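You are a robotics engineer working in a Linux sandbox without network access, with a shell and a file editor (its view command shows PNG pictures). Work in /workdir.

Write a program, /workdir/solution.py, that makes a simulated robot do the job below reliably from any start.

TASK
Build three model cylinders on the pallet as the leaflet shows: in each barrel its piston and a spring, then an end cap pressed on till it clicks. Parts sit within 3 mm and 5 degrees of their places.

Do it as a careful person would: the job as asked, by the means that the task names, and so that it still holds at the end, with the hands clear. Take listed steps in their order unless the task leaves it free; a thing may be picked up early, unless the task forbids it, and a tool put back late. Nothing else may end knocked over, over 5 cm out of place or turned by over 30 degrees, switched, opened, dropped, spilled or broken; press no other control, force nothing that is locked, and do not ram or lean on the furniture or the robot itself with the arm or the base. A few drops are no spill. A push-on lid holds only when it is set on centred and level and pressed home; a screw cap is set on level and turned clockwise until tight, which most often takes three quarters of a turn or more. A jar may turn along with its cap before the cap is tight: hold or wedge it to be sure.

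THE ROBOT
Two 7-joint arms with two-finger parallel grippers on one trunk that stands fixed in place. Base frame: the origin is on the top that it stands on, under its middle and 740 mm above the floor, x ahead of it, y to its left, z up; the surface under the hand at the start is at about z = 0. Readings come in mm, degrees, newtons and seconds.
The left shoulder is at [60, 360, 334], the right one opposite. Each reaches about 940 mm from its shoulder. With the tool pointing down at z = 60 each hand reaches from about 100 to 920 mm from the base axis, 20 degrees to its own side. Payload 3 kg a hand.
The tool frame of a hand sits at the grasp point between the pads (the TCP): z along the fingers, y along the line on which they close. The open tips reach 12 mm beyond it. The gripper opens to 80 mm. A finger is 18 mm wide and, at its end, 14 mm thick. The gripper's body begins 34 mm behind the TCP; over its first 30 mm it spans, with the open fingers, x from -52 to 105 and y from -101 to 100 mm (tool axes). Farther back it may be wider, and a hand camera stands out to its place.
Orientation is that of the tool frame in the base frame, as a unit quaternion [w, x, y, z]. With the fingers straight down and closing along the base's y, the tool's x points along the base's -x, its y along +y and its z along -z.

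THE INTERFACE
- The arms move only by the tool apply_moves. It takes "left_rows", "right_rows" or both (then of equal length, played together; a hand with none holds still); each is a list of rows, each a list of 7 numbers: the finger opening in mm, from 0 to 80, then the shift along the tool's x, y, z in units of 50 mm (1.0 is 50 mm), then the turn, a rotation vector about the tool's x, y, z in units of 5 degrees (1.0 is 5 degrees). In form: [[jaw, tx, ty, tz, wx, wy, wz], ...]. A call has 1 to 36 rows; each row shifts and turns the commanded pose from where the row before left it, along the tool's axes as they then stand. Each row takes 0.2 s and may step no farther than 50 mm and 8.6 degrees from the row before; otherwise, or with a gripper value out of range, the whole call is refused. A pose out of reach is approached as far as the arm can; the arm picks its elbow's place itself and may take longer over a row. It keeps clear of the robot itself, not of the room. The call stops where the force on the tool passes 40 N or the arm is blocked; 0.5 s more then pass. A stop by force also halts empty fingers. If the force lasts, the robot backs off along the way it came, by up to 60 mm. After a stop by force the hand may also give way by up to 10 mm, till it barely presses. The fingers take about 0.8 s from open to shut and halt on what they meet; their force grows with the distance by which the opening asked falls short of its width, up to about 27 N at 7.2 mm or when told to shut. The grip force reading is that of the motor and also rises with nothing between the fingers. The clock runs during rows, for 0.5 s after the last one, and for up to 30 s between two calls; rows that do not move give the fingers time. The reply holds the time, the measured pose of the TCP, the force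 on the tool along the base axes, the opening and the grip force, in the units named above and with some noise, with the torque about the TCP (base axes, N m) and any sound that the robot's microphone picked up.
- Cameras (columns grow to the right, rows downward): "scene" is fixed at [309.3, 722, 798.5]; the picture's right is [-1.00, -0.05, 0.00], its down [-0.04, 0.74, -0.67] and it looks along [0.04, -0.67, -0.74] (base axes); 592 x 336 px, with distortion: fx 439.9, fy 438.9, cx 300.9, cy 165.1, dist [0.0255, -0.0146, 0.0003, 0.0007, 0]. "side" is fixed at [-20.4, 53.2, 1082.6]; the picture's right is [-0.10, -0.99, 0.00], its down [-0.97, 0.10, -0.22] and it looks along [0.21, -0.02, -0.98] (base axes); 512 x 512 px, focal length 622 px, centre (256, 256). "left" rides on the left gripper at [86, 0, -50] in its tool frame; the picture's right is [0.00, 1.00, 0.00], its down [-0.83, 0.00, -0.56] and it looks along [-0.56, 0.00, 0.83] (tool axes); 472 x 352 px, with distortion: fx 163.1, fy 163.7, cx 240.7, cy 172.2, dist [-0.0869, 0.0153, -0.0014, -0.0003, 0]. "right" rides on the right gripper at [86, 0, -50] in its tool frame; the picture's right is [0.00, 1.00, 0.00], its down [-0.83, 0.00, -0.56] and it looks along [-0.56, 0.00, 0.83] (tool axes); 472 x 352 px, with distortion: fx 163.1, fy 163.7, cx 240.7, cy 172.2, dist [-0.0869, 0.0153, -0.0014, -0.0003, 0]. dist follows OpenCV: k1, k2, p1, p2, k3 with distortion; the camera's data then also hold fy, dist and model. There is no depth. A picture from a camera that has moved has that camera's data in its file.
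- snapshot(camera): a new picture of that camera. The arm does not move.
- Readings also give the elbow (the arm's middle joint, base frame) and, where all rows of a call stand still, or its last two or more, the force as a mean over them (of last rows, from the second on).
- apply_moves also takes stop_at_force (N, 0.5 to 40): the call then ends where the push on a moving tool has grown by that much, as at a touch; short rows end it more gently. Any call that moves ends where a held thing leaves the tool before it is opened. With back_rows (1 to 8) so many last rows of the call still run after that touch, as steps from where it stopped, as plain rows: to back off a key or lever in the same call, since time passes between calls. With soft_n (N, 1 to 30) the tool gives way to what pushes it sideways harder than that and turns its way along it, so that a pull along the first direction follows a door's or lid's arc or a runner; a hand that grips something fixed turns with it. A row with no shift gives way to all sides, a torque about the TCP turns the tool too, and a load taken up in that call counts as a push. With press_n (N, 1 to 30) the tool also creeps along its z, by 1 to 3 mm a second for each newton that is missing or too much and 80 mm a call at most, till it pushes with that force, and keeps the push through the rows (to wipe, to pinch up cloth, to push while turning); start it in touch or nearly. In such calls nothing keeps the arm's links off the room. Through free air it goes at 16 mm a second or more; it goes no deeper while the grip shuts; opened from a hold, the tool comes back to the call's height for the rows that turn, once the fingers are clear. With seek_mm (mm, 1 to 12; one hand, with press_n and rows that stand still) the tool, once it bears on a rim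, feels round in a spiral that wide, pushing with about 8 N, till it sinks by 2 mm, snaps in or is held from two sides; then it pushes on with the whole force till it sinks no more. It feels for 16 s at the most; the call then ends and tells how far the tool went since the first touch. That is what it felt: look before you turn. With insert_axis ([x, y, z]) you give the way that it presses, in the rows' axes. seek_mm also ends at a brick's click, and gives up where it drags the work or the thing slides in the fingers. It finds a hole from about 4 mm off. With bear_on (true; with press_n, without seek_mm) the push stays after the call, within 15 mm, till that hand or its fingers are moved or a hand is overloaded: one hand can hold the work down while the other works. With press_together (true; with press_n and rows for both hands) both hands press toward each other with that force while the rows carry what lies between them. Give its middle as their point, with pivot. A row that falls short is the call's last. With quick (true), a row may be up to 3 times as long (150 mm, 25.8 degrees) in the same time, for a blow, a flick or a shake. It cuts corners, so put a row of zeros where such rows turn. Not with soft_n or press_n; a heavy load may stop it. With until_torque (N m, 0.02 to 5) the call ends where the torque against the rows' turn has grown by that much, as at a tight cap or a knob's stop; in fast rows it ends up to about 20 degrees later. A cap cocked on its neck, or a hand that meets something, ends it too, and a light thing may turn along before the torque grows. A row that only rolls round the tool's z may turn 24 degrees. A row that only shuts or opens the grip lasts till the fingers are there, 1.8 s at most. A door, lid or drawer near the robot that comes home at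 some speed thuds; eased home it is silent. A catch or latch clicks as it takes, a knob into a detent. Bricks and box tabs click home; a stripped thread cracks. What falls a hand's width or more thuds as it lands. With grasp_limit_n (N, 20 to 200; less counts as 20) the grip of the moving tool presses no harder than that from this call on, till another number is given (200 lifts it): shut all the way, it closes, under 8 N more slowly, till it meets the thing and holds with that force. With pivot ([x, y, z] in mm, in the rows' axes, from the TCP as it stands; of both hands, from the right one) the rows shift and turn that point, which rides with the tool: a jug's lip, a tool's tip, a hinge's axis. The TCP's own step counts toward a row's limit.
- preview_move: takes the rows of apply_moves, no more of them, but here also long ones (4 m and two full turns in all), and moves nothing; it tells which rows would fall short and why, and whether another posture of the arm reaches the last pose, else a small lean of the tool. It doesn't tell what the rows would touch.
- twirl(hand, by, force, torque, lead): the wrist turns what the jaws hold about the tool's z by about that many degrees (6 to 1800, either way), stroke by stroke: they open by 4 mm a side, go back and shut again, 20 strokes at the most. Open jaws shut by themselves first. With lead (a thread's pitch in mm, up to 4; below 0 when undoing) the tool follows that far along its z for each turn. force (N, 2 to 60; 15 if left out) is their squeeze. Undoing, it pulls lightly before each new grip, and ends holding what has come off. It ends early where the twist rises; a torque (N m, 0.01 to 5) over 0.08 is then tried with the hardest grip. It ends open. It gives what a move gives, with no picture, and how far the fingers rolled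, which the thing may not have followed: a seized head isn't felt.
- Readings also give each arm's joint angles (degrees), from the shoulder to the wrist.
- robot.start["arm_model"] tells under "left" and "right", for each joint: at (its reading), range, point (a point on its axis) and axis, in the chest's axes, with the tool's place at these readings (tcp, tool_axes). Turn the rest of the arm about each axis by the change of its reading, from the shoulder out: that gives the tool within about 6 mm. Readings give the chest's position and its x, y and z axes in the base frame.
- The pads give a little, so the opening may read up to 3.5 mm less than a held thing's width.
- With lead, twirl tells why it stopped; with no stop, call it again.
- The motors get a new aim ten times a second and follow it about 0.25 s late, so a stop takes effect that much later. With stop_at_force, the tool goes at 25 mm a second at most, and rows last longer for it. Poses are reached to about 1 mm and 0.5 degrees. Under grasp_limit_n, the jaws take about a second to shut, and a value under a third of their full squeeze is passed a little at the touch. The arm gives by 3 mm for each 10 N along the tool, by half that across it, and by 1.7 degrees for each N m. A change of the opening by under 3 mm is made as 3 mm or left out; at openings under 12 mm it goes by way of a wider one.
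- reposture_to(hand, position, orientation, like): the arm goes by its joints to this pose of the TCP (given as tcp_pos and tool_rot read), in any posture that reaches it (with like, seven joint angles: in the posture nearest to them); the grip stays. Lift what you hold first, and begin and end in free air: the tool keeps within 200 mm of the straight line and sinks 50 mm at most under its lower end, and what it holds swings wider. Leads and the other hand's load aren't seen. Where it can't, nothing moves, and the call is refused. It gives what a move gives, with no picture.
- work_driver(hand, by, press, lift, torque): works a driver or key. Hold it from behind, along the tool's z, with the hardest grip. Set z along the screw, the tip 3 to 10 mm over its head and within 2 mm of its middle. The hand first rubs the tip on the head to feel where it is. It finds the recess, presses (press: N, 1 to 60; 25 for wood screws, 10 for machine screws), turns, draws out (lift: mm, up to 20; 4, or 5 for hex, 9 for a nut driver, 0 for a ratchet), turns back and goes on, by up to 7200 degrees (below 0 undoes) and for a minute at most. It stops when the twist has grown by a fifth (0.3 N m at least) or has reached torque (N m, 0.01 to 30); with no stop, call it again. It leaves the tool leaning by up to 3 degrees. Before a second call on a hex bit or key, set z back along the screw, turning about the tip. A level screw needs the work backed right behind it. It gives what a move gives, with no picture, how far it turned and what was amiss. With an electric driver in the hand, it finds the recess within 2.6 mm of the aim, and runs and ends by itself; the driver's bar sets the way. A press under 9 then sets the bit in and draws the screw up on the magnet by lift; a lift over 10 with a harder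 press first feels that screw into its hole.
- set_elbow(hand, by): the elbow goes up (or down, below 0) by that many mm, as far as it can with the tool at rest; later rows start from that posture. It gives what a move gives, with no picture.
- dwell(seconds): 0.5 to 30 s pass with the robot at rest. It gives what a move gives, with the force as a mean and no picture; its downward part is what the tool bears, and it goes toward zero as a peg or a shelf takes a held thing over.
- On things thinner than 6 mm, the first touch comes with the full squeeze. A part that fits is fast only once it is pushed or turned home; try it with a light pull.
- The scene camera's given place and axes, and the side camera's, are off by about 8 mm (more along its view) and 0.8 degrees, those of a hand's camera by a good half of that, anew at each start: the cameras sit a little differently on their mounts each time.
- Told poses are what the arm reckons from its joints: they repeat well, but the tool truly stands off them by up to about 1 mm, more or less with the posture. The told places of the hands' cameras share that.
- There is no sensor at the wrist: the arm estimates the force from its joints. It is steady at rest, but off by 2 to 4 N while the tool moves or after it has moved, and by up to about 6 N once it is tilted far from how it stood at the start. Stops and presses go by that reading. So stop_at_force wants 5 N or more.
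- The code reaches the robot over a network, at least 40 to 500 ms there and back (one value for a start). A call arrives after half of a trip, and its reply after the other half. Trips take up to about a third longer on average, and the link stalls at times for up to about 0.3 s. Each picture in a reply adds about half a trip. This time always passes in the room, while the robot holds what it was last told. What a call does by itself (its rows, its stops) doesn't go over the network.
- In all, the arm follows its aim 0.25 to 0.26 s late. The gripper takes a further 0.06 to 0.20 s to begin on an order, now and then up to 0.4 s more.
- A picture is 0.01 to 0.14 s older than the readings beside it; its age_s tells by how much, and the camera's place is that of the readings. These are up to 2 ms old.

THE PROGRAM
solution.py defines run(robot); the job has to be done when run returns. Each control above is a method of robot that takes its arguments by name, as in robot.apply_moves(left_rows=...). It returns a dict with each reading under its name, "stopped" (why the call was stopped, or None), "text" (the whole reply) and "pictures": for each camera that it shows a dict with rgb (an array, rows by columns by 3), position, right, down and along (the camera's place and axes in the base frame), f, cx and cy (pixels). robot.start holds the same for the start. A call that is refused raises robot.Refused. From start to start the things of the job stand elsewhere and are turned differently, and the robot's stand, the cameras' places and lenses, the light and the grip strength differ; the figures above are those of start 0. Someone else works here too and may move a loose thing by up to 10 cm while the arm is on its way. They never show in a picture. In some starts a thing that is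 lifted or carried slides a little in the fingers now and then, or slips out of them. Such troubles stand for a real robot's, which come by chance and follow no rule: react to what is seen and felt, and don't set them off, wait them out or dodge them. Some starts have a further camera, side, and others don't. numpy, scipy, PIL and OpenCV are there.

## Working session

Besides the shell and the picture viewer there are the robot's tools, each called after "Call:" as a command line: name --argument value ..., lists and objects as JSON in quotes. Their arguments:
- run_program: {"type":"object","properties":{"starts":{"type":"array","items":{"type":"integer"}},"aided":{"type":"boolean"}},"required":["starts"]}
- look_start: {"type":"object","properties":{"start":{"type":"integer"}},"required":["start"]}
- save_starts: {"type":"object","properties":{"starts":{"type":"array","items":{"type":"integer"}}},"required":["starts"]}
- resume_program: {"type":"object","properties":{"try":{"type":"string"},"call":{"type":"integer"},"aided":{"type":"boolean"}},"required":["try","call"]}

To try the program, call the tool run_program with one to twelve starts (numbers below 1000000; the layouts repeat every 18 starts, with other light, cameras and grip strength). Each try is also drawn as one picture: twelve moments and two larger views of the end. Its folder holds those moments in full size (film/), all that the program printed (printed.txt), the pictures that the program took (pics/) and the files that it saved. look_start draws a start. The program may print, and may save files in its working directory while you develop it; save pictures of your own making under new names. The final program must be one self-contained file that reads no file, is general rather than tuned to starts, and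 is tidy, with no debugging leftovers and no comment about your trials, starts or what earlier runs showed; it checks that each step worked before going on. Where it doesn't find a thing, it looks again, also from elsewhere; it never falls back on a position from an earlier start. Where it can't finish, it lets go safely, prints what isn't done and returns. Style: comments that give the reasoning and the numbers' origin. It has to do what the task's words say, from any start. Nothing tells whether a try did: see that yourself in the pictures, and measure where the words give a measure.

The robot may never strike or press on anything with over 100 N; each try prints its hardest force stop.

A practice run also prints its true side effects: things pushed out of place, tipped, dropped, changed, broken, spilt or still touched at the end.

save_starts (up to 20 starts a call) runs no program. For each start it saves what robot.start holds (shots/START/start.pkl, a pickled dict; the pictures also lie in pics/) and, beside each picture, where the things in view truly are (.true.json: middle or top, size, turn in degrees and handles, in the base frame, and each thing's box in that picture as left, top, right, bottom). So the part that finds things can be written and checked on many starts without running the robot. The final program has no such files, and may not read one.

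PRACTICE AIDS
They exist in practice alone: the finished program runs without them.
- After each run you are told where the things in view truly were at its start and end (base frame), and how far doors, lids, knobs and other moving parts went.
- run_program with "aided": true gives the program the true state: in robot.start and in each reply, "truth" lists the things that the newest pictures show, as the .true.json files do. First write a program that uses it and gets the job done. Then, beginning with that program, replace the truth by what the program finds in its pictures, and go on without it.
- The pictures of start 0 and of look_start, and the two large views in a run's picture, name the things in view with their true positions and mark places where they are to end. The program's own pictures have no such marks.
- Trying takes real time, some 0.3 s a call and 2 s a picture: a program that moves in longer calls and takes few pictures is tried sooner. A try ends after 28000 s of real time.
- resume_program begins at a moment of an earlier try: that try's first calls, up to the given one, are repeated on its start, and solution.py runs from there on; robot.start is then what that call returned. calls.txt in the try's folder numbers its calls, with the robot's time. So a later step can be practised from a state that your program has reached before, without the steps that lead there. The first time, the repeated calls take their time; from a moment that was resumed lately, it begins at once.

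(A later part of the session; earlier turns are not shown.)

```bash
cd /workdir && cat src/20_vision.py
```

```text
# --------------------------------------------------------------------------
# Pictures
# --------------------------------------------------------------------------
#
# Things are found by their edges, since glare and the hand's own shadow
# change colours a lot. An outline is an array (n, 2, 3) of short strokes,
# each from a point on an edge to another a little way along it.

def blurred(image, sigma):
    return cv2.GaussianBlur(image, (0, 0), sigma)


def sample(image, pixels):
    """The image's values at an array (..., 2) of places between its pixels."""
    places = pixels.reshape(-1, 2).astype(np.float32)
    count = len(places)
    # OpenCV wants a map of under 32767 rows and columns.
    places = np.resize(places, (count // 256 + 1, 256, 2))
    values = cv2.remap(image, places, None, cv2.INTER_LINEAR)
    values = values.reshape(-1, *image.shape[2:])[:count]
    return values.reshape(pixels.shape[:-1] + image.shape[2:])


class View:
    """A picture from a hand's camera.

    The camera sits a few mm and up to a degree off its told place. The arm's
    `lens_fix` holds that error: a shift and a turn in the camera's axes.
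    """

    def __init__(self, picture, arm):
        self.arm, self.tool_pos, self.tool_rot = arm, arm.pos, arm.rot
        self.told_pos = np.array(picture["position"], float)
        self.told_rot = np.array([picture[axis] for axis in ("right", "down", "along")]).T
        self.focal = np.array([picture["f"], picture.get("fy", picture["f"])])
        self.centre = np.array([picture["cx"], picture["cy"]])
        self.dist = np.array(picture.get("dist", np.zeros(5)), float)
        self.rgb = picture["rgb"].astype(np.float32)
        self.usable = np.zeros(self.rgb.shape[:2], np.uint8)
        self.usable[3:-3, 3:-3] = 1
        for low, high in hand_boxes(arm.read("grip_width"))[SEEN_BOXES]:
            corners = np.array(list(product(*zip(low, high))))
            self.mask(corners @ self.tool_rot.T + self.tool_pos)

    def camera(self, fix=None):
        fix = self.arm.lens_fix if fix is None else fix
        return self.told_pos + self.told_rot @ fix[:3], self.told_rot @ turn_by(fix[3:])

    @property
    def eye(self):
        return self.camera()[0]

    def project(self, points, fix=None):
        """The pixels of points (..., 3); those behind the camera land outside."""
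        eye, rot = self.camera(fix)
        x, y, depth = np.moveaxis((points - eye) @ rot, -1, 0)
        # Beyond the picture's corners the lens formula folds back on itself.
        depth = np.maximum(depth, np.hypot(x, y) / 2.6 + 1e-6)
        x, y = x / depth, y / depth
        k1, k2, p1, p2, k3 = self.dist
        r2 = x * x + y * y
        gain = 1 + r2 * (k1 + r2 * (k2 + r2 * k3)) + 2 * (p1 * y + p2 * x)
        return np.stack([x * gain + p2 * r2, y * gain + p1 * r2], -1) * self.focal + self.centre

    def on_plane(self, pixels, height):
        """Where the rays of pixels (n, 2) meet a level plane."""
        eye, rot = self.camera()
        ideal = (pixels - self.centre) / self.focal
        ideal = cv2.undistortPoints(ideal[:, None], np.eye(3), self.dist)[:, 0]
        rays = np.c_[ideal, np.ones(len(ideal))] @ rot.T
        return eye + rays * (height - eye[2]) / np.minimum(rays[:, 2:], -1e-3)

    def mask(self, corners):
        """Leave out the part of the picture that a convex thing hides."""
        # The lens bends straight edges, so points along them are needed too.
        points = np.linspace(corners[:, None], corners, 12).reshape(-1, 3)
        hull = cv2.convexHull(self.project(points).round().astype(np.int32))
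        cv2.fillConvexPoly(self.usable, hull, 0)

    def without(self, points):
        """A twin of this view in which a convex thing is masked."""
        twin = copy(self)
        twin.usable = self.usable.copy()
        twin.mask(points)
        return twin

    def repeats(self, old):
        """Whether both were taken from one place. Poses repeat to about 3 mm and 1 degree."""
        return (self.arm is old.arm and np.linalg.norm(self.tool_pos - old.tool_pos) < 8
                and np.linalg.norm(turn_of(self.tool_rot @ old.tool_rot.T)) < 3)

    def since(self, old):
        """A twin of this view without the edges that the old one has as well."""
        pixels = np.indices(self.usable.shape)[::-1].reshape(2, -1).T
        then = sample(old.grain, old.project(self.on_plane(pixels, PALLET_TOP / 2)))
        shared = ((self.grain * then.reshape(self.grain.shape)).sum(2)
                  / ((self.grain ** 2).sum(2) + 1e-6))
        twin = copy(self)
        twin.grain, twin.soft = self.grain * np.clip(1 - shared, 0, 1)[..., None], {}
        return twin

    def shows(self, pixels):
        return sample(self.usable, pixels) > 0

    @cached_property
    def grain(self):
        """Per pixel, how clear an edge is there and twice its direction, as a vector.

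        Dividing by the contrast nearby makes faint and strong edges count
        alike, and keeps sharp what the lens has blurred.
        """
        tone = blurred(np.log(self.rgb + 30), 0.6)
        dx, dy = (cv2.Sobel(tone, -1, *order, scale=1 / 8) for order in ((1, 0), (0, 1)))
        xx, yy, xy = ((a * b).sum(2) for a, b in ((dx, dx), (dy, dy), (dx, dy)))
        noise = 12 * np.median(xx + yy) + 0.02 ** 2
        return np.dstack([xx - yy, 2 * xy]) / (blurred(xx + yy, 2) + noise)[..., None]

    def agreement(self, strokes, shifts, blur):
        """For each shift of the outline: its summed edge score, and the strokes in sight."""
        along = unit(np.diff(self.project(strokes), axis=1)[:, 0] + 1e-9)
        wanted = -np.c_[along[:, 0] ** 2 - along[:, 1] ** 2, 2 * along[:, 0] * along[:, 1]]
        pixels = self.project(strokes[:, 0] + shifts[:, None])
        if blur not in self.soft:
            self.soft[blur] = blurred(self.grain, blur)
        shown = self.shows(pixels)
        return ((sample(self.soft[blur], pixels) * wanted).sum(2) * shown).sum(1), shown.sum(1)

    @cached_property
    def soft(self):
        return {}

    @cached_property
    def smooth(self):
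        return blurred(self.rgb, 0.6)

    def edges(self, strokes, reach):
        """For strokes in pixels: the normal, the way along it to an edge, and a weight."""
        start, along = strokes[:, 0], unit(strokes[:, 1] - strokes[:, 0] + 1e-9)
        normal = along[:, ::-1] * [1, -1]
        steps = np.arange(-reach - 1, reach + 1.01, 0.5)
        across = start[:, None] + steps[:, None] * normal[:, None]
        profile = sum(sample(self.smooth, across + aside * along[:, None])
                      for aside in (-1, 0, 1)) / 3
        slope = np.linalg.norm(profile[:, 2:] - profile[:, :-2], axis=2)
        before, here, after, steps = slope[:, :-2], slope[:, 1:-1], slope[:, 2:], steps[2:-2]
        # A near edge wins over one that is twice as strong but far.
        merit = ((here >= before) & (here > after)) * np.sqrt(here) * np.exp(-(steps / reach) ** 2)
        best = np.arange(len(start)), merit.argmax(1)
        bend = np.minimum(before - 2 * here + after, -1e-6)
        way = (steps + 0.25 * (before - after) / bend)[best]
        # Sensor noise gives slopes of up to about 3 grey levels a pixel.
        weight = np.clip((here[best] - 3) / 10, 0, 1) * (merit[best] > 0)
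        weight *= self.shows(start) & self.shows(start + way[:, None] * normal)
        return normal, np.where(weight > 0, way, 0), weight


def best_shift(views, outline_for, shifts, blur):
    """(score, shift) for the shift that lays an outline best on the pictures' edges."""
    total, count = sum((np.array(view.agreement(outline_for(view), shifts, blur))
                        for view in views), np.zeros((2, len(shifts))))
    # A few strokes alone, at a picture's border, can agree by chance.
    scores = total / (count + 15)
    return scores.max(), shifts[scores.argmax()]


def refine(views, pixels_for, spread, reaches):
    """The parameters that put outlines on edges, and the share of strokes that fit.

    `pixels_for(view, parameters)` gives the strokes in pixels. The parameters
    start at zero, and `spread` tells how far each is expected to be off.
    """
    spread = np.asarray(spread, float)
    scaled = np.zeros(len(spread))
    for reach in reaches:
        rates, ways, weights, shown = [], [], [], 0
        for view in views:
            strokes = pixels_for(view, scaled * spread)
            normal, way, weight = view.edges(strokes, reach)
            nudged = [pixels_for(view, (scaled + nudge) * spread)[:, 0] - strokes[:, 0]
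                      for nudge in 0.01 * np.eye(len(spread))]
            rates.append((nudged * normal).sum(2).T / 0.01)
            ways.append(way)
            weights.append(weight)
            shown += view.shows(strokes[:, 0]).sum()
        rates, ways, weights = (np.concatenate(each) for each in (rates, ways, weights))
        step = np.zeros(len(spread))
        for _ in range(5):
            # Neighbouring strokes err together, so each counts as good to 1 px only.
            trust = weights / (1 + ((ways - rates @ step) / (reach / 4)) ** 2)
            step = np.linalg.solve((rates.T * trust) @ rates + np.eye(len(spread)),
                                   rates.T @ (trust * ways) - scaled)
        scaled += step
    fitting = (np.abs(ways - rates @ step) < 0.8) & (weights > 0.2)
    return scaled * spread, fitting.sum() / max(shown, 1)


def line_strokes(start, end, spacing):
    start, end = np.array(start, float), np.array(end, float)
    points = lattice(start, end - start, spacing=spacing)
    return np.stack([points, points + 0.5 * unit(end - start)], 1)


def ring_strokes(part, radius, height, count):
    points, out = part.ring(radius, height, count)
    return np.stack([points, points + 0.5 * np.cross(part.axis, out)], 1)


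def square(half, step):
    """Level shifts of up to `half` in x and y."""
    steps = np.arange(-half, half + step / 2, step)
    return np.array(list(product(steps, steps, [0.0])))


# --------------------------------------------------------------------------
# Finding the pallet and the leaflet
# --------------------------------------------------------------------------

def pallet_outline():
    """The edges of the pallet's top in its own frame: sides, strip and pockets."""
    x, y = PALLET_HALF
    lines = [((side * x, -62), (side * x, 62)) for side in (-1, 1)]
    lines += [((-38, side * y), (38, side * y)) for side in (-1, 1)]
    lines += [((edge, -21), (edge, 21)) for edge in STRIP_X]
    strokes = [line_strokes((*a, PALLET_TOP), (*b, PALLET_TOP), 4) for a, b in lines]
    for x, y in POCKETS:
        pocket = Part("cap", np.array([x, y, PALLET_TOP]))
        strokes.append(ring_strokes(pocket, POCKET_RADIUS, 0, 32))
    return np.vstack(strokes)


def strips(view):
    """A pallet Frame for each way to read an orange bar in the picture as its strip."""
    red, green, blue = np.moveaxis(view.smooth + 1, 2, 0)
    table = np.median((view.smooth + 1)[view.usable > 0], axis=0)
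    orange = ((green / red < 0.78 * table[1] / table[0]) & (green / red > 0.3)
              & (blue / green < 0.9 * table[2] / table[1]) & (red > 50) & (view.usable > 0))
    count, labels = cv2.connectedComponents(orange.astype(np.uint8))
    for label in range(1, count):
        pixels = np.argwhere(labels == label)[:, ::-1]
        if len(pixels) > 25:
            points = view.on_plane(pixels, PALLET_TOP)[:, :2].astype(np.float32)
            middle, sides, angle = cv2.minAreaRect(points)
            if 38 < max(sides) < 60 and min(sides) < 16:
                for yaw in angle + 90 * (sides[0] > sides[1]) + np.array([0, 180]):
                    origin = flat(middle) - turn_by(UP * yaw) @ [np.mean(STRIP_X), 0, 0]
                    yield Frame(origin, wrapped(yaw))


def align(views, outline, frame, half, step, turns, blur):
    """(score, Frame) for the best place of an outline near the given one."""
    tried = []
    for yaw in frame.yaw + np.array(turns):
        strokes = Frame(frame.origin, yaw).place(outline)
        score, shift = best_shift(views, lambda _: strokes, square(half, step), blur)
        tried.append((score, Frame(frame.origin + shift, yaw)))
    return max(tried, key=first)


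def find_pallet(views):
    """The pallet's Frame to a few mm, or None. The leaflet shows strips too,
    but no pallet's edges stand round them."""
    outline = pallet_outline()[::2]
    tried = [align([view], outline, frame, 6, 2, range(-6, 7, 3), 1.0)
             for view in views for frame in strips(view)]
    tried.sort(key=first, reverse=True)
    good = [frame for score, frame in tried if score > 0.5 * tried[0][0]]
    if not good or tried[0][0] < 0.3:
        return None
    alike = [frame for frame in good if np.linalg.norm(frame.origin - good[0].origin) < 30]
    return Frame(np.mean([frame.origin for frame in alike], 0), good[0].yaw)


def fit_camera(views, pallet):
    """(lens_fix, pallet Frame, share of edges that fit) from views of the pallet.

    The pallet stays put while the hand turns and tilts round it, so what
    moves from picture to picture is the camera's error.
    """
    outline = pallet_outline()

    def moved(by):
        return Frame(pallet.origin + [*by[6:8], 0], pallet.yaw + by[8])

    # Each picture is first matched alone, since at the start they disagree
    # by more than the distance between neighbouring edges. A camera that is
    # off along its view makes the pallet seem higher or lower in all of them.
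    tried = [[align([view], outline[::2], Frame(pallet.origin + rise * UP, pallet.yaw),
                    30, 3, (-3, 0, 3), 2.0) for view in views]
             for rise in range(-30, 31, 5)]
    matches = max(tried, key=lambda matches: sum(map(first, matches)))
    start = least_squares(
        lambda by: np.concatenate([by[:6] / [5, 5, 10, 0.5, 0.5, 0.5] * 3] + [
            (view.project(moved(by).place(outline[::8, 0]), by[:6])
             - view.project(match.place(outline[::8, 0]))).ravel()
            for view, (_, match) in zip(views, matches)]),
        np.zeros(9), loss="soft_l1", f_scale=2).x

    def pixels_for(view, by):
        return view.project(moved(start + by).place(outline), (start + by)[:6])

    by, share = refine(views, pixels_for, [8, 8, 8, 1, 1, 1, 10, 10, 3], (7, 5, 3.5, 2.5, 2, 2))
    return (start + by)[:6], moved(start + by), share


def find_leaflet(views):
    """The leaflet's Frame: first the line of its front edge, then its place along it."""
    front = line_strokes((0, -LEAFLET_HALF, 0), (0, LEAFLET_HALF, 0), 14)
    slopes = [line_strokes((0, y, 0), LEAFLET_RIDGE * 0.6 + (0, y, 0), 10)
              for y in (-LEAFLET_HALF, LEAFLET_HALF)]
    # The printed face begins 3 mm behind the board's foremost corner.
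    outline = np.vstack([front, *slopes]) + [3, 0, 0]
    across = line_strokes((0, -450, 0), (0, 450, 0), 14)
    # The table's own rear edge lies farther off than 660 mm.
    forward = np.arange(300, 660, 3)[:, None] * [1.0, 0, 0]
< truncated lines 317-416 >
...   # A piston's rod slopes down from the disc's edge to its own end.
    slope = (12.3 - 5) / 36 if shape is PISTON else 0
    lying = [unit(turn_by(UP * yaw) @ [1, 0, -slope]) for yaw in yaws]
    return [UP, *lying] + [-UP] * (shape is not PISTON)


def off_colour(colour, kind):
    """The doubt that a colour casts. Shadow and glare change brightness more than hue."""
    miss = colour - TINTS[kind]
    return 0.8 * np.sum((miss - 0.7 * miss.mean()) ** 2)


def outline_score(views, part, within):
    return best_shift(views, lambda view: part_outline(part, view.eye, 1.5),
                      square(within, 1), 0.8)[0]


def close_merit(views, part):
    """The outline's score, raised by a colour that is the part's and not the table's."""
    colour = tint(views, part)
    if colour is None:
        return 0.0
    telling = min(off_colour(np.zeros(3), part.kind), 0.35)
    return outline_score(views, part, 0) + telling - off_colour(colour, part.kind)


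def identify(views, spot, kinds, axes_for):
    """(merit, Part) for the likeliest of the kinds at rest within 15 mm of the spot."""
    views = [view for view in views if view.shows(view.project(spot + 10 * UP))]
    best = (0.0, None)
    for shape in dict.fromkeys(SHAPE_OF[kind] for kind in kinds if views):
        alike = [kind for kind in kinds if SHAPE_OF[kind] is shape]
        tried = []
        for axis in axes_for(shape):
            part = Part(alike[0], spot, axis).resting_at(spot)
            score, shift = best_shift(views, lambda view: part_outline(part, view.eye, 4),
                                      square(15, 2), 0.8)
            tried.append((score, part.foot + shift, axis))
        score, foot, axis = max(tried, key=first)
        colour = tint(views, Part(alike[0], foot, axis)) if score > best[0] else None
        for kind in alike * (colour is not None):
            merit = score - off_colour(colour, kind)
            if merit > best[0]:
                best = (merit, Part(kind, foot, axis))
    return best


def busy_spots(views, room):
    """Places on the free table where nearly every picture shows edges.

    A thing covers its own place from all sides, and others from some only.
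    """
    across = np.arange(-810, 810, 3.0)
    places = np.stack(np.meshgrid(np.arange(-40, 660, 3.0), across, 8.0), -1)[:, :, 0]
    seen = []
    for view in views:
        pixels = view.project(places)
        busy = sample(blurred(np.linalg.norm(view.grain, axis=2), 2.5), pixels)
        seen.append(np.where(view.shows(pixels), busy, np.inf))
    count = np.isfinite(seen).sum(0)
    fused = np.take_along_axis(np.sort(seen, axis=0), count[None] // 4, 0)[0]
    fused = blurred(np.where(count > 0, fused, 0).astype(np.float32), 1.5)
    # The table's sides, 480 mm off or more, are busy all along.
    sides = across[(np.median(fused, axis=1) > 0.25) & (np.abs(across) > 470)]
    fused[(across < sides[sides < 0].max(initial=-810) + 12)
          | (across > sides[sides > 0].min(initial=810) - 12)] = 0
    peaks = places[(fused == ndimage.maximum_filter(fused, 9)) & (fused > 0.25)]
    return [flat(spot) for spot in peaks if room.is_table(spot)]


def pallet_spots(pallet):
    """Places where a dropped part may rest: the pallet's top, plate and pockets."""
    top = lattice((-42, -66, PALLET_TOP), (84, 0, 0), (0, 132, 0), spacing=30)
    ledges = lattice((-40, -88, PLATE_TOP), (80, 0, 0), (0, 176, 0), spacing=30)
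    pockets = [(*pocket, SEAT[BARREL]) for pocket in POCKETS]
    return pallet.place(np.vstack([top, ledges[np.abs(ledges[:, 1]) > 80], pockets]))


def mask_fixed(views, room):
    for view in views:
        view.mask(room.leaflet.place(LEAFLET_CORNERS))
        for part in room.built():
            view.mask(part.hull()[::3])


class Scan:
    """Pictures of the whole table, in which the loose parts are sought.

    The pallet's own edges can pass for almost any part that lies on or beside
    it. So such readings rest on `fresh` edges only, which the first pictures
    from the same places lack.
    """

    def __init__(self, views, room):
        mask_fixed(views, room)
        self.views, self.room = views, room
        self.fresh = [view.since(old) for view in views for old in room.first_views
                      if view.repeats(old)]

    def nearest_views(self, point):
        showing = [view for view in self.views if view.shows(view.project(point))]
        return sorted(showing, key=lambda view: np.linalg.norm(view.eye - point))[:6]

    def bears_out(self, part):
        return part.standing and part.lowest < 5 or outline_score(self.fresh, part, 1) > NEW

    def table_places(self, views):
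        views = [view.without(self.room.pallet.place(PALLET_CORNERS)) for view in views]
        return [(spot, views) for spot in busy_spots(views, self.room)]

    def likely(self, places, kinds, axes_for, least):
        room = self.room

        def is_open(point, berth):
            return all(np.linalg.norm(point - part.middle) > berth
                       for part in room.loose + room.built())

        readings = [(*identify(views, spot, kinds, axes_for), views)
                    for spot, views in places if is_open(spot + 10 * UP, 24)]
        for merit, part, views in sorted(readings, key=first, reverse=True):
            if (merit > least and part.kind in room.missing() and is_open(part.middle, 18)
                    and (part.lowest > 5 or room.is_table(part.middle))):
                yield fit_part(views, part, resting_spread(part))

    def candidates(self):
        """Readings of the parts that `room.loose` lacks, while the caller fills it.

        First come those that clearly stand on the table, then those that have
        fallen or are on the pallet, then the faint ones.
        """
        room, on_table = self.room, self.table_places(self.views)
        # At first all kinds are tried, lest a part be taken for one that's missing.
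        yield from self.likely(on_table, list(SHAPE_OF), lambda _: [UP], FOUND)
        if room.missing() and self.fresh:
            places = self.table_places(self.fresh)
            places += [(spot, self.fresh) for spot in pallet_spots(room.pallet)]
            yield from self.likely(places, list(room.missing()), resting_axes, WORTH_A_LOOK)
        yield from self.likely(on_table, list(room.missing()), lambda _: [UP], WORTH_A_LOOK)


def all_axes():
    """Directions all round, about 15 degrees apart."""
    heights = np.linspace(-1, 1, 180)
    turns = np.arange(180) * np.pi * (3 - np.sqrt(5))     # the golden angle
    across = np.sqrt(1 - heights ** 2)
    return np.c_[across * np.cos(turns), across * np.sin(turns), heights]


def tones_round(view, middle, radii):
    """Log brightness on level circles, as an array (radius, direction)."""
    pixels = view.project(middle + np.multiply.outer(radii, COMPASS))
    return np.log(sample(view.smooth, pixels).mean(-1) + 10)


def is_inverted(views, part):
    """Whether a barrel shows no bore, or a cap its spigot, 10 to 15 mm off the axis.

    Across that band a cap's tone varies by 0.03 on top and 0.11 underneath,
    a barrel's by over 0.4 on top and by under 0.13 underneath.
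    """
    top = part.middle + UP * part.height / 2
    tones = np.hstack([tones_round(view, top, np.arange(10.5, 15.1, 0.5)) for view in views])
    relief = np.median(np.ptp(tones, axis=0))
    return relief > 0.06 if part.shape is CAP else relief < 0.27 and part.shape is BARREL


def groove_depth(views, barrel):
    """How dark a lying barrel is 27 mm from its foot: 0.03 or more at its groove, else 0."""
    heights = np.arange(24.25, 29.8, 0.25)[:, None, None]
    tones = []
    for view in views:
        points, out = barrel.ring(18, 0, 32)
        facing = points[out @ unit(view.eye - barrel.middle) > 0.6]
        pixels = view.project(facing + heights * barrel.axis)
        tones.append(np.log(sample(view.rgb, pixels).mean(-1) + 10))
    tones = np.hstack(tones)
    return np.median(np.minimum(tones[:-12], tones[12:]) - tones[6:-6], axis=1).max()


def shoulder_lead(views, cap):
    """How far a lying cap's blue outline is shifted toward its top at its
    sides, against its middle. The spigot makes that 1.25 mm."""
    view = min(views, key=lambda view: abs(unit(view.eye - cap.middle) @ cap.axis))
    along = np.arange(-10, 10.1, 0.25)
    across = np.outer([-15, -8, 8, 15], unit(np.cross(cap.axis, view.eye - cap.middle)))
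    pixels = view.project(cap.middle + across[:, None] + np.outer(along, cap.axis))
    blueness = np.log(sample(view.rgb, pixels) + 10) @ [-1, 0, 1]
    inside = np.clip((blueness - blueness.min()) / (np.ptp(blueness) + 1e-6) - 0.2, 1e-6, 0.4)
    return (inside @ along / inside.sum(1)) @ [0.5, -0.5, -0.5, 0.5]


def right_way_round(views, part):
    """A lying barrel or cap has nearly the same outline either way round,
    so its groove or its spigot has to tell."""
    twin = Part(part.kind, part.foot + part.height * part.axis, -part.axis)
    mark = groove_depth if part.shape is BARREL else shoulder_lead
    return max((part, twin), key=lambda part: mark(views, part))


def spring_axis(views, middle):
    """The way that a spring points, which its outline hardly tells.

    Standing, it shows a brighter coil round an even bore. Lying, it is striped.
    """
    tones = np.array([tones_round(view, middle, [1.0, 2.5, 4.0, 7.7]) for view in views])
    coil, stripes = np.median(tones[:, 3] - tones[:, 1]), tones[:, :3].std((1, 2)).min()
    if coil > 2 * stripes:      # which holds or fails by 0.1 or more, in any light
        return UP
    patch = (middle + 6 * UP + square(4, 0.5)).reshape(17, 17, 3)
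    slopes = np.hstack([np.gradient(sample(view.rgb, view.project(patch)).sum(2))
                        for view in views]).reshape(2, -1)
    return flat(np.linalg.eigh(slopes @ slopes.T)[1][:, 1])


def recognise(views, guess, room, is_credible):
    """The part that close pictures show near the guess, in any attitude; or None."""
    def best_among(axes, levels, spread_for):
        spot = flat(guess.middle)
        shifts = np.vstack([square(12, 2) + UP * level for level in levels])
        tried = []
        for axis in axes:
            part = Part(guess.kind, spot, axis).resting_at(spot)
            score, shift = best_shift(views, lambda view: part_outline(part, view.eye, 4),
                                      shifts, 2.0)
            tried.append((score, part.moved(np.eye(3), shift)))
        tried.sort(key=first, reverse=True)
        fits = [fit_part(views, part, spread_for(part)) for _, part in tried[:8]]
        return max(((close_merit(views, part) * is_credible(part), part) for part in fits),
                   key=first)

    mask_fixed(views, room)
    merit, part = best_among(resting_axes(guess.shape), [guess.lowest], resting_spread)
    others = room.obstacles(but=[guess])
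    if (np.linalg.norm(others[:, :3] - guess.middle, axis=1) - others[:, 3]).min() < 30:
        # It may lean on something. With that much freedom, the fit has to be clearly better.
        levels = SEAT[BARREL] * (guess.lowest > 30) + np.array([0, 7, 14])
        free_merit, free = best_among(all_axes(), levels, lambda _: [3, 3, 3, 10, 10, 10])
        if free_merit > merit + 0.15:
            merit, part = free_merit, free
    if merit < CONFIRMED:
        return None
    axis = part.axis
    views = [view for view in views if view.shows(view.project(part.middle))] or views
    if part.shape is SPRING:
        axis = spring_axis(views, part.middle)
    elif part.lying and part.shape is not PISTON:
        return right_way_round(views, part)
    elif not part.lying and part.standing == is_inverted(views, part):
        axis = -axis
    return Part(part.kind, part.middle - axis * part.height / 2, axis)


def sight_part(views, part):
    """The part as close pictures show it, or None if it isn't in the last one.

    If it has moved, the earlier pictures are out of date.
    """
    score, shift = best_shift(views[-1:], lambda view: part_outline(part, view.eye, 1.5),
                              square(10, 1), 1.0)
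    part = part.moved(np.eye(3), shift)
    if score < STILL_THERE and close_merit(views[-1:], part) < CONFIRMED:
        return None
    current = views[-1:] if np.linalg.norm(shift) > 2.5 else views
    return fit_part(current, part, resting_spread(part))


def sight_held(view, held):
    """The held part in the tool frame, as the picture shows it.

    One picture can't tell a shift toward the camera's side from one along
    the fingers, so a slide is taken to be downward, as weight would make it.
    The pads centre the part; what it seems off between them is the camera's
    error, which is kept, because it is in the sighting of the target too.
    """
    part = held.moved(view.tool_rot, view.tool_pos)
    drops = np.arange(-8, 12.1, 0.5)[:, None] * -UP
    score, shift = best_shift([view], lambda _: part_outline(part, view.eye, 1.5), drops, 1.0)
    axes = np.array([np.cross(view.tool_rot[:, 1], UP), view.tool_rot[:, 1], UP]).T
    # A rim in the background can beat the part's own by up to 0.1.
    slid = part.moved(np.eye(3), shift * (score > outline_score([view], part, 1) + 0.12))
    # The fit itself scatters by up to 4 degrees and 1.5 mm; less isn't believed.
    seen = fit_part([view], slid, [0.05, 1, 2, 0, 3, 0], axes)
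    if seen.axis @ part.axis > np.cos(np.radians(4)):
        moved = fit_part([view], slid, [0.05, 1, 2, 0, 0, 0], axes).foot - part.foot
        seen = part.moved(np.eye(3), moved if abs(moved[2]) > 1.5 else flat(moved))
    return seen.moved(view.tool_rot.T, -view.tool_rot.T @ view.tool_pos)


def sight_pocket(view, site, built):
    """The middle of the site's pocket, from the pallet's edges that nothing hides."""
    for part in built:
        view = view.without(part.hull()[::3])
    pallet = view.arm.pallet
    middle, outline = pallet.place([*site.offset, 0]), pallet_outline() - flat(site.offset)

    def pixels_for(view, by):
        return view.project(Frame(middle + by[:3], pallet.yaw + by[3]).place(outline))

    return middle + flat(refine([view], pixels_for, [2, 2, 1, 0.5], (3, 2, 2))[0])


def seated_score(view, part):
    """The edge score of the uppermost rims. A spring's are too much like the
    bore's, so for it this tells how bright its top coil is against both sides."""
    if part.shape is SPRING:
        tones = tones_round(view, part.foot + 16.4 * UP, np.arange(5.75, 10.8, 0.25))
        ridges = tones[3:-3] - np.maximum(tones[:-6], tones[6:])
        return np.percentile(ridges.max(0), 70)
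    rims = [ring_strokes(part, radius, height, 24) for radius, height in part.shape.rims
            if height > part.height - 2]
    return best_shift([view], lambda _: np.vstack(rims), square(2, 0.5), 0.8)[0]


def shows_seated(view, part):
    """Whether the part's top is seen where it belongs, from above."""
    return seated_score(view, part) > SEATED[part.shape]
```

```bash
cd /workdir && sed -n 312,420p src/20_vision.py
```

```text
    # The printed face begins 3 mm behind the board's foremost corner.
    outline = np.vstack([front, *slopes]) + [3, 0, 0]
    across = line_strokes((0, -450, 0), (0, 450, 0), 14)
    # The table's own rear edge lies farther off than 660 mm.
    forward = np.arange(300, 660, 3)[:, None] * [1.0, 0, 0]
    lines = [(*best_shift(views, lambda _: across @ turn_by(UP * yaw).T, forward, 1.5), yaw)
             for yaw in np.arange(-45, 45.1, 1.5)]
    _, origin, yaw = max(lines, key=first)
    sideways = np.arange(-450, 450, 3)[:, None] * turn_by(UP * yaw)[:, 1]
    _, shift = best_shift(views, lambda _: Frame(origin, yaw).place(outline), sideways, 1.5)
    score, frame = align(views, outline, Frame(origin + shift, yaw), 8, 2, (-2, -1, 0, 1, 2), 1.0)
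    return frame if score > 0.35 else None


# --------------------------------------------------------------------------
# Finding parts
# --------------------------------------------------------------------------

# Typical colours under any of the lights, as logarithms of the ratio of the
# part's red, green and blue to those of the table beside it.
TINTS = {
    "red barrel": (-0.25, -1.15, -1.05), "black barrel": (-1.4, -1.3, -1.15),
    "silver barrel": (0.0, 0.05, 0.2), "brass piston": (-0.3, -0.4, -1.1),
    "nylon piston": (0.0, 0.05, 0.15), "spring": (-0.6, -0.55, -0.45),
    "cap": (-1.35, -0.5, 0.25),
}

# Edge scores: a part's own outline gets 0.65 to 1.3 from afar and 0.4 or more
# from close by, a wrong outline up to 0.5, the bare table under 0.2.
FOUND = 0.52
WORTH_A_LOOK = 0.25     # glare on a lying piston brings it down to 0.3
CONFIRMED = 0.48
STILL_THERE = 0.3
NEW = 0.2               # what is left of old edges scores under 0.18
# In a pocket, the rims of the layer below score well too. These values lie
# between the scores with and without the part.
SEATED = {BARREL: 0.5, PISTON: 0.53, SPRING: 0.08, CAP: 0.85}


def part_outline(part, eye, spacing):
    """The rims and flanks that can be seen from `eye`."""
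    stack = part.shape.stack
    rims = part.shape.rims + (PISTON_FOOT,) * (part.shape is PISTON and part.lying)
    strokes = [ring_strokes(part, radius, height, int(2 * np.pi * radius / spacing) + 4)
               for radius, height in rims]
    aside = np.cross(part.axis, eye - part.foot)
    distance = np.linalg.norm(aside)
    for (radius, bottom, top), side in product(stack, (-1, 1)):
        if distance > 2 * radius + 20 and top - bottom > 3:
            # A flank is where the line of sight grazes the cylinder.
            near = radius / distance
            flank = part.foot + near * (np.cross(aside, part.axis) * near
                                        + side * np.sqrt(1 - near ** 2) * aside)
            slant = np.linalg.norm(eye - part.foot) / distance
            strokes.append(line_strokes(flank + part.axis * (bottom + 1),
                                        flank + part.axis * (top - 1), spacing * slant))
    strokes = np.vstack(strokes)
    # A stroke is hidden if its ray to the eye runs 0.6 mm deep through the part.
    rays = strokes[:, :1] + unit(eye - strokes[:, :1]) * np.arange(2.5, 50, 1.5)[:, None]
    height = (rays - part.foot) @ part.axis
    off_axis = np.linalg.norm(np.cross(rays - part.foot, part.axis), axis=-1)
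    inside = [(off_axis < radius - 0.6) & (bottom + 0.6 < height) & (height < top - 0.6)
              for radius, bottom, top in stack]
    return strokes[~np.any(inside, axis=(0, 2))]


def tint(views, part):
    """The colour where the part would be, in the terms of TINTS; None if unseen."""
    core = np.vstack([part.ring((radius + part.shape.bore) / 2, height, 8)[0]
                      for radius, bottom, top in part.shape.stack
                      for height in (top - 1, (bottom + top) / 2)])
    beside = Part(part.kind, flat(part.middle) + UP * part.lowest).ring(36, 0, 24)[0]
    tints = []
    for view in views:
        pixels = [view.project(points) for points in (core, beside)]
        colours = [sample(view.rgb, each)[view.shows(each)] for each in pixels]
        if min(map(len, colours)) >= 8:
            inner, outer = (np.median(np.log(each + 10), axis=0) for each in colours)
            tints.append(inner - outer)
    return np.median(tints, axis=0) if tints else None


def fit_part(views, part, spread, axes=np.eye(3)):
    """The part, shifted along and turned about `axes` to lie on the edges."""
    outlines = {view: part_outline(part, view.eye, 1.5) for view in views}

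    def motion(by):
        rot = turn_by(axes @ by[3:])
        return rot, part.middle + axes @ by[:3] - rot @ part.middle

    def pixels_for(view, by):
        rot, shift = motion(by)
        return view.project(outlines[view] @ rot.T + shift)

    return part.moved(*motion(refine(views, pixels_for, spread, (3, 2, 2))[0]))


def resting_spread(part):
    """How far a part at rest may be off: sideways, and in the way that it points."""
    return [3, 3, 0.1, 0, 0, 10 * part.lying]


def resting_axes(shape, yaws=range(0, 360, 15)):
    """The ways that a part can rest on something level."""
    # A piston's rod slopes down from the disc's edge to its own end.
    slope = (12.3 - 5) / 36 if shape is PISTON else 0
    lying = [unit(turn_by(UP * yaw) @ [1, 0, -slope]) for yaw in yaws]
    return [UP, *lying] + [-UP] * (shape is not PISTON)
```

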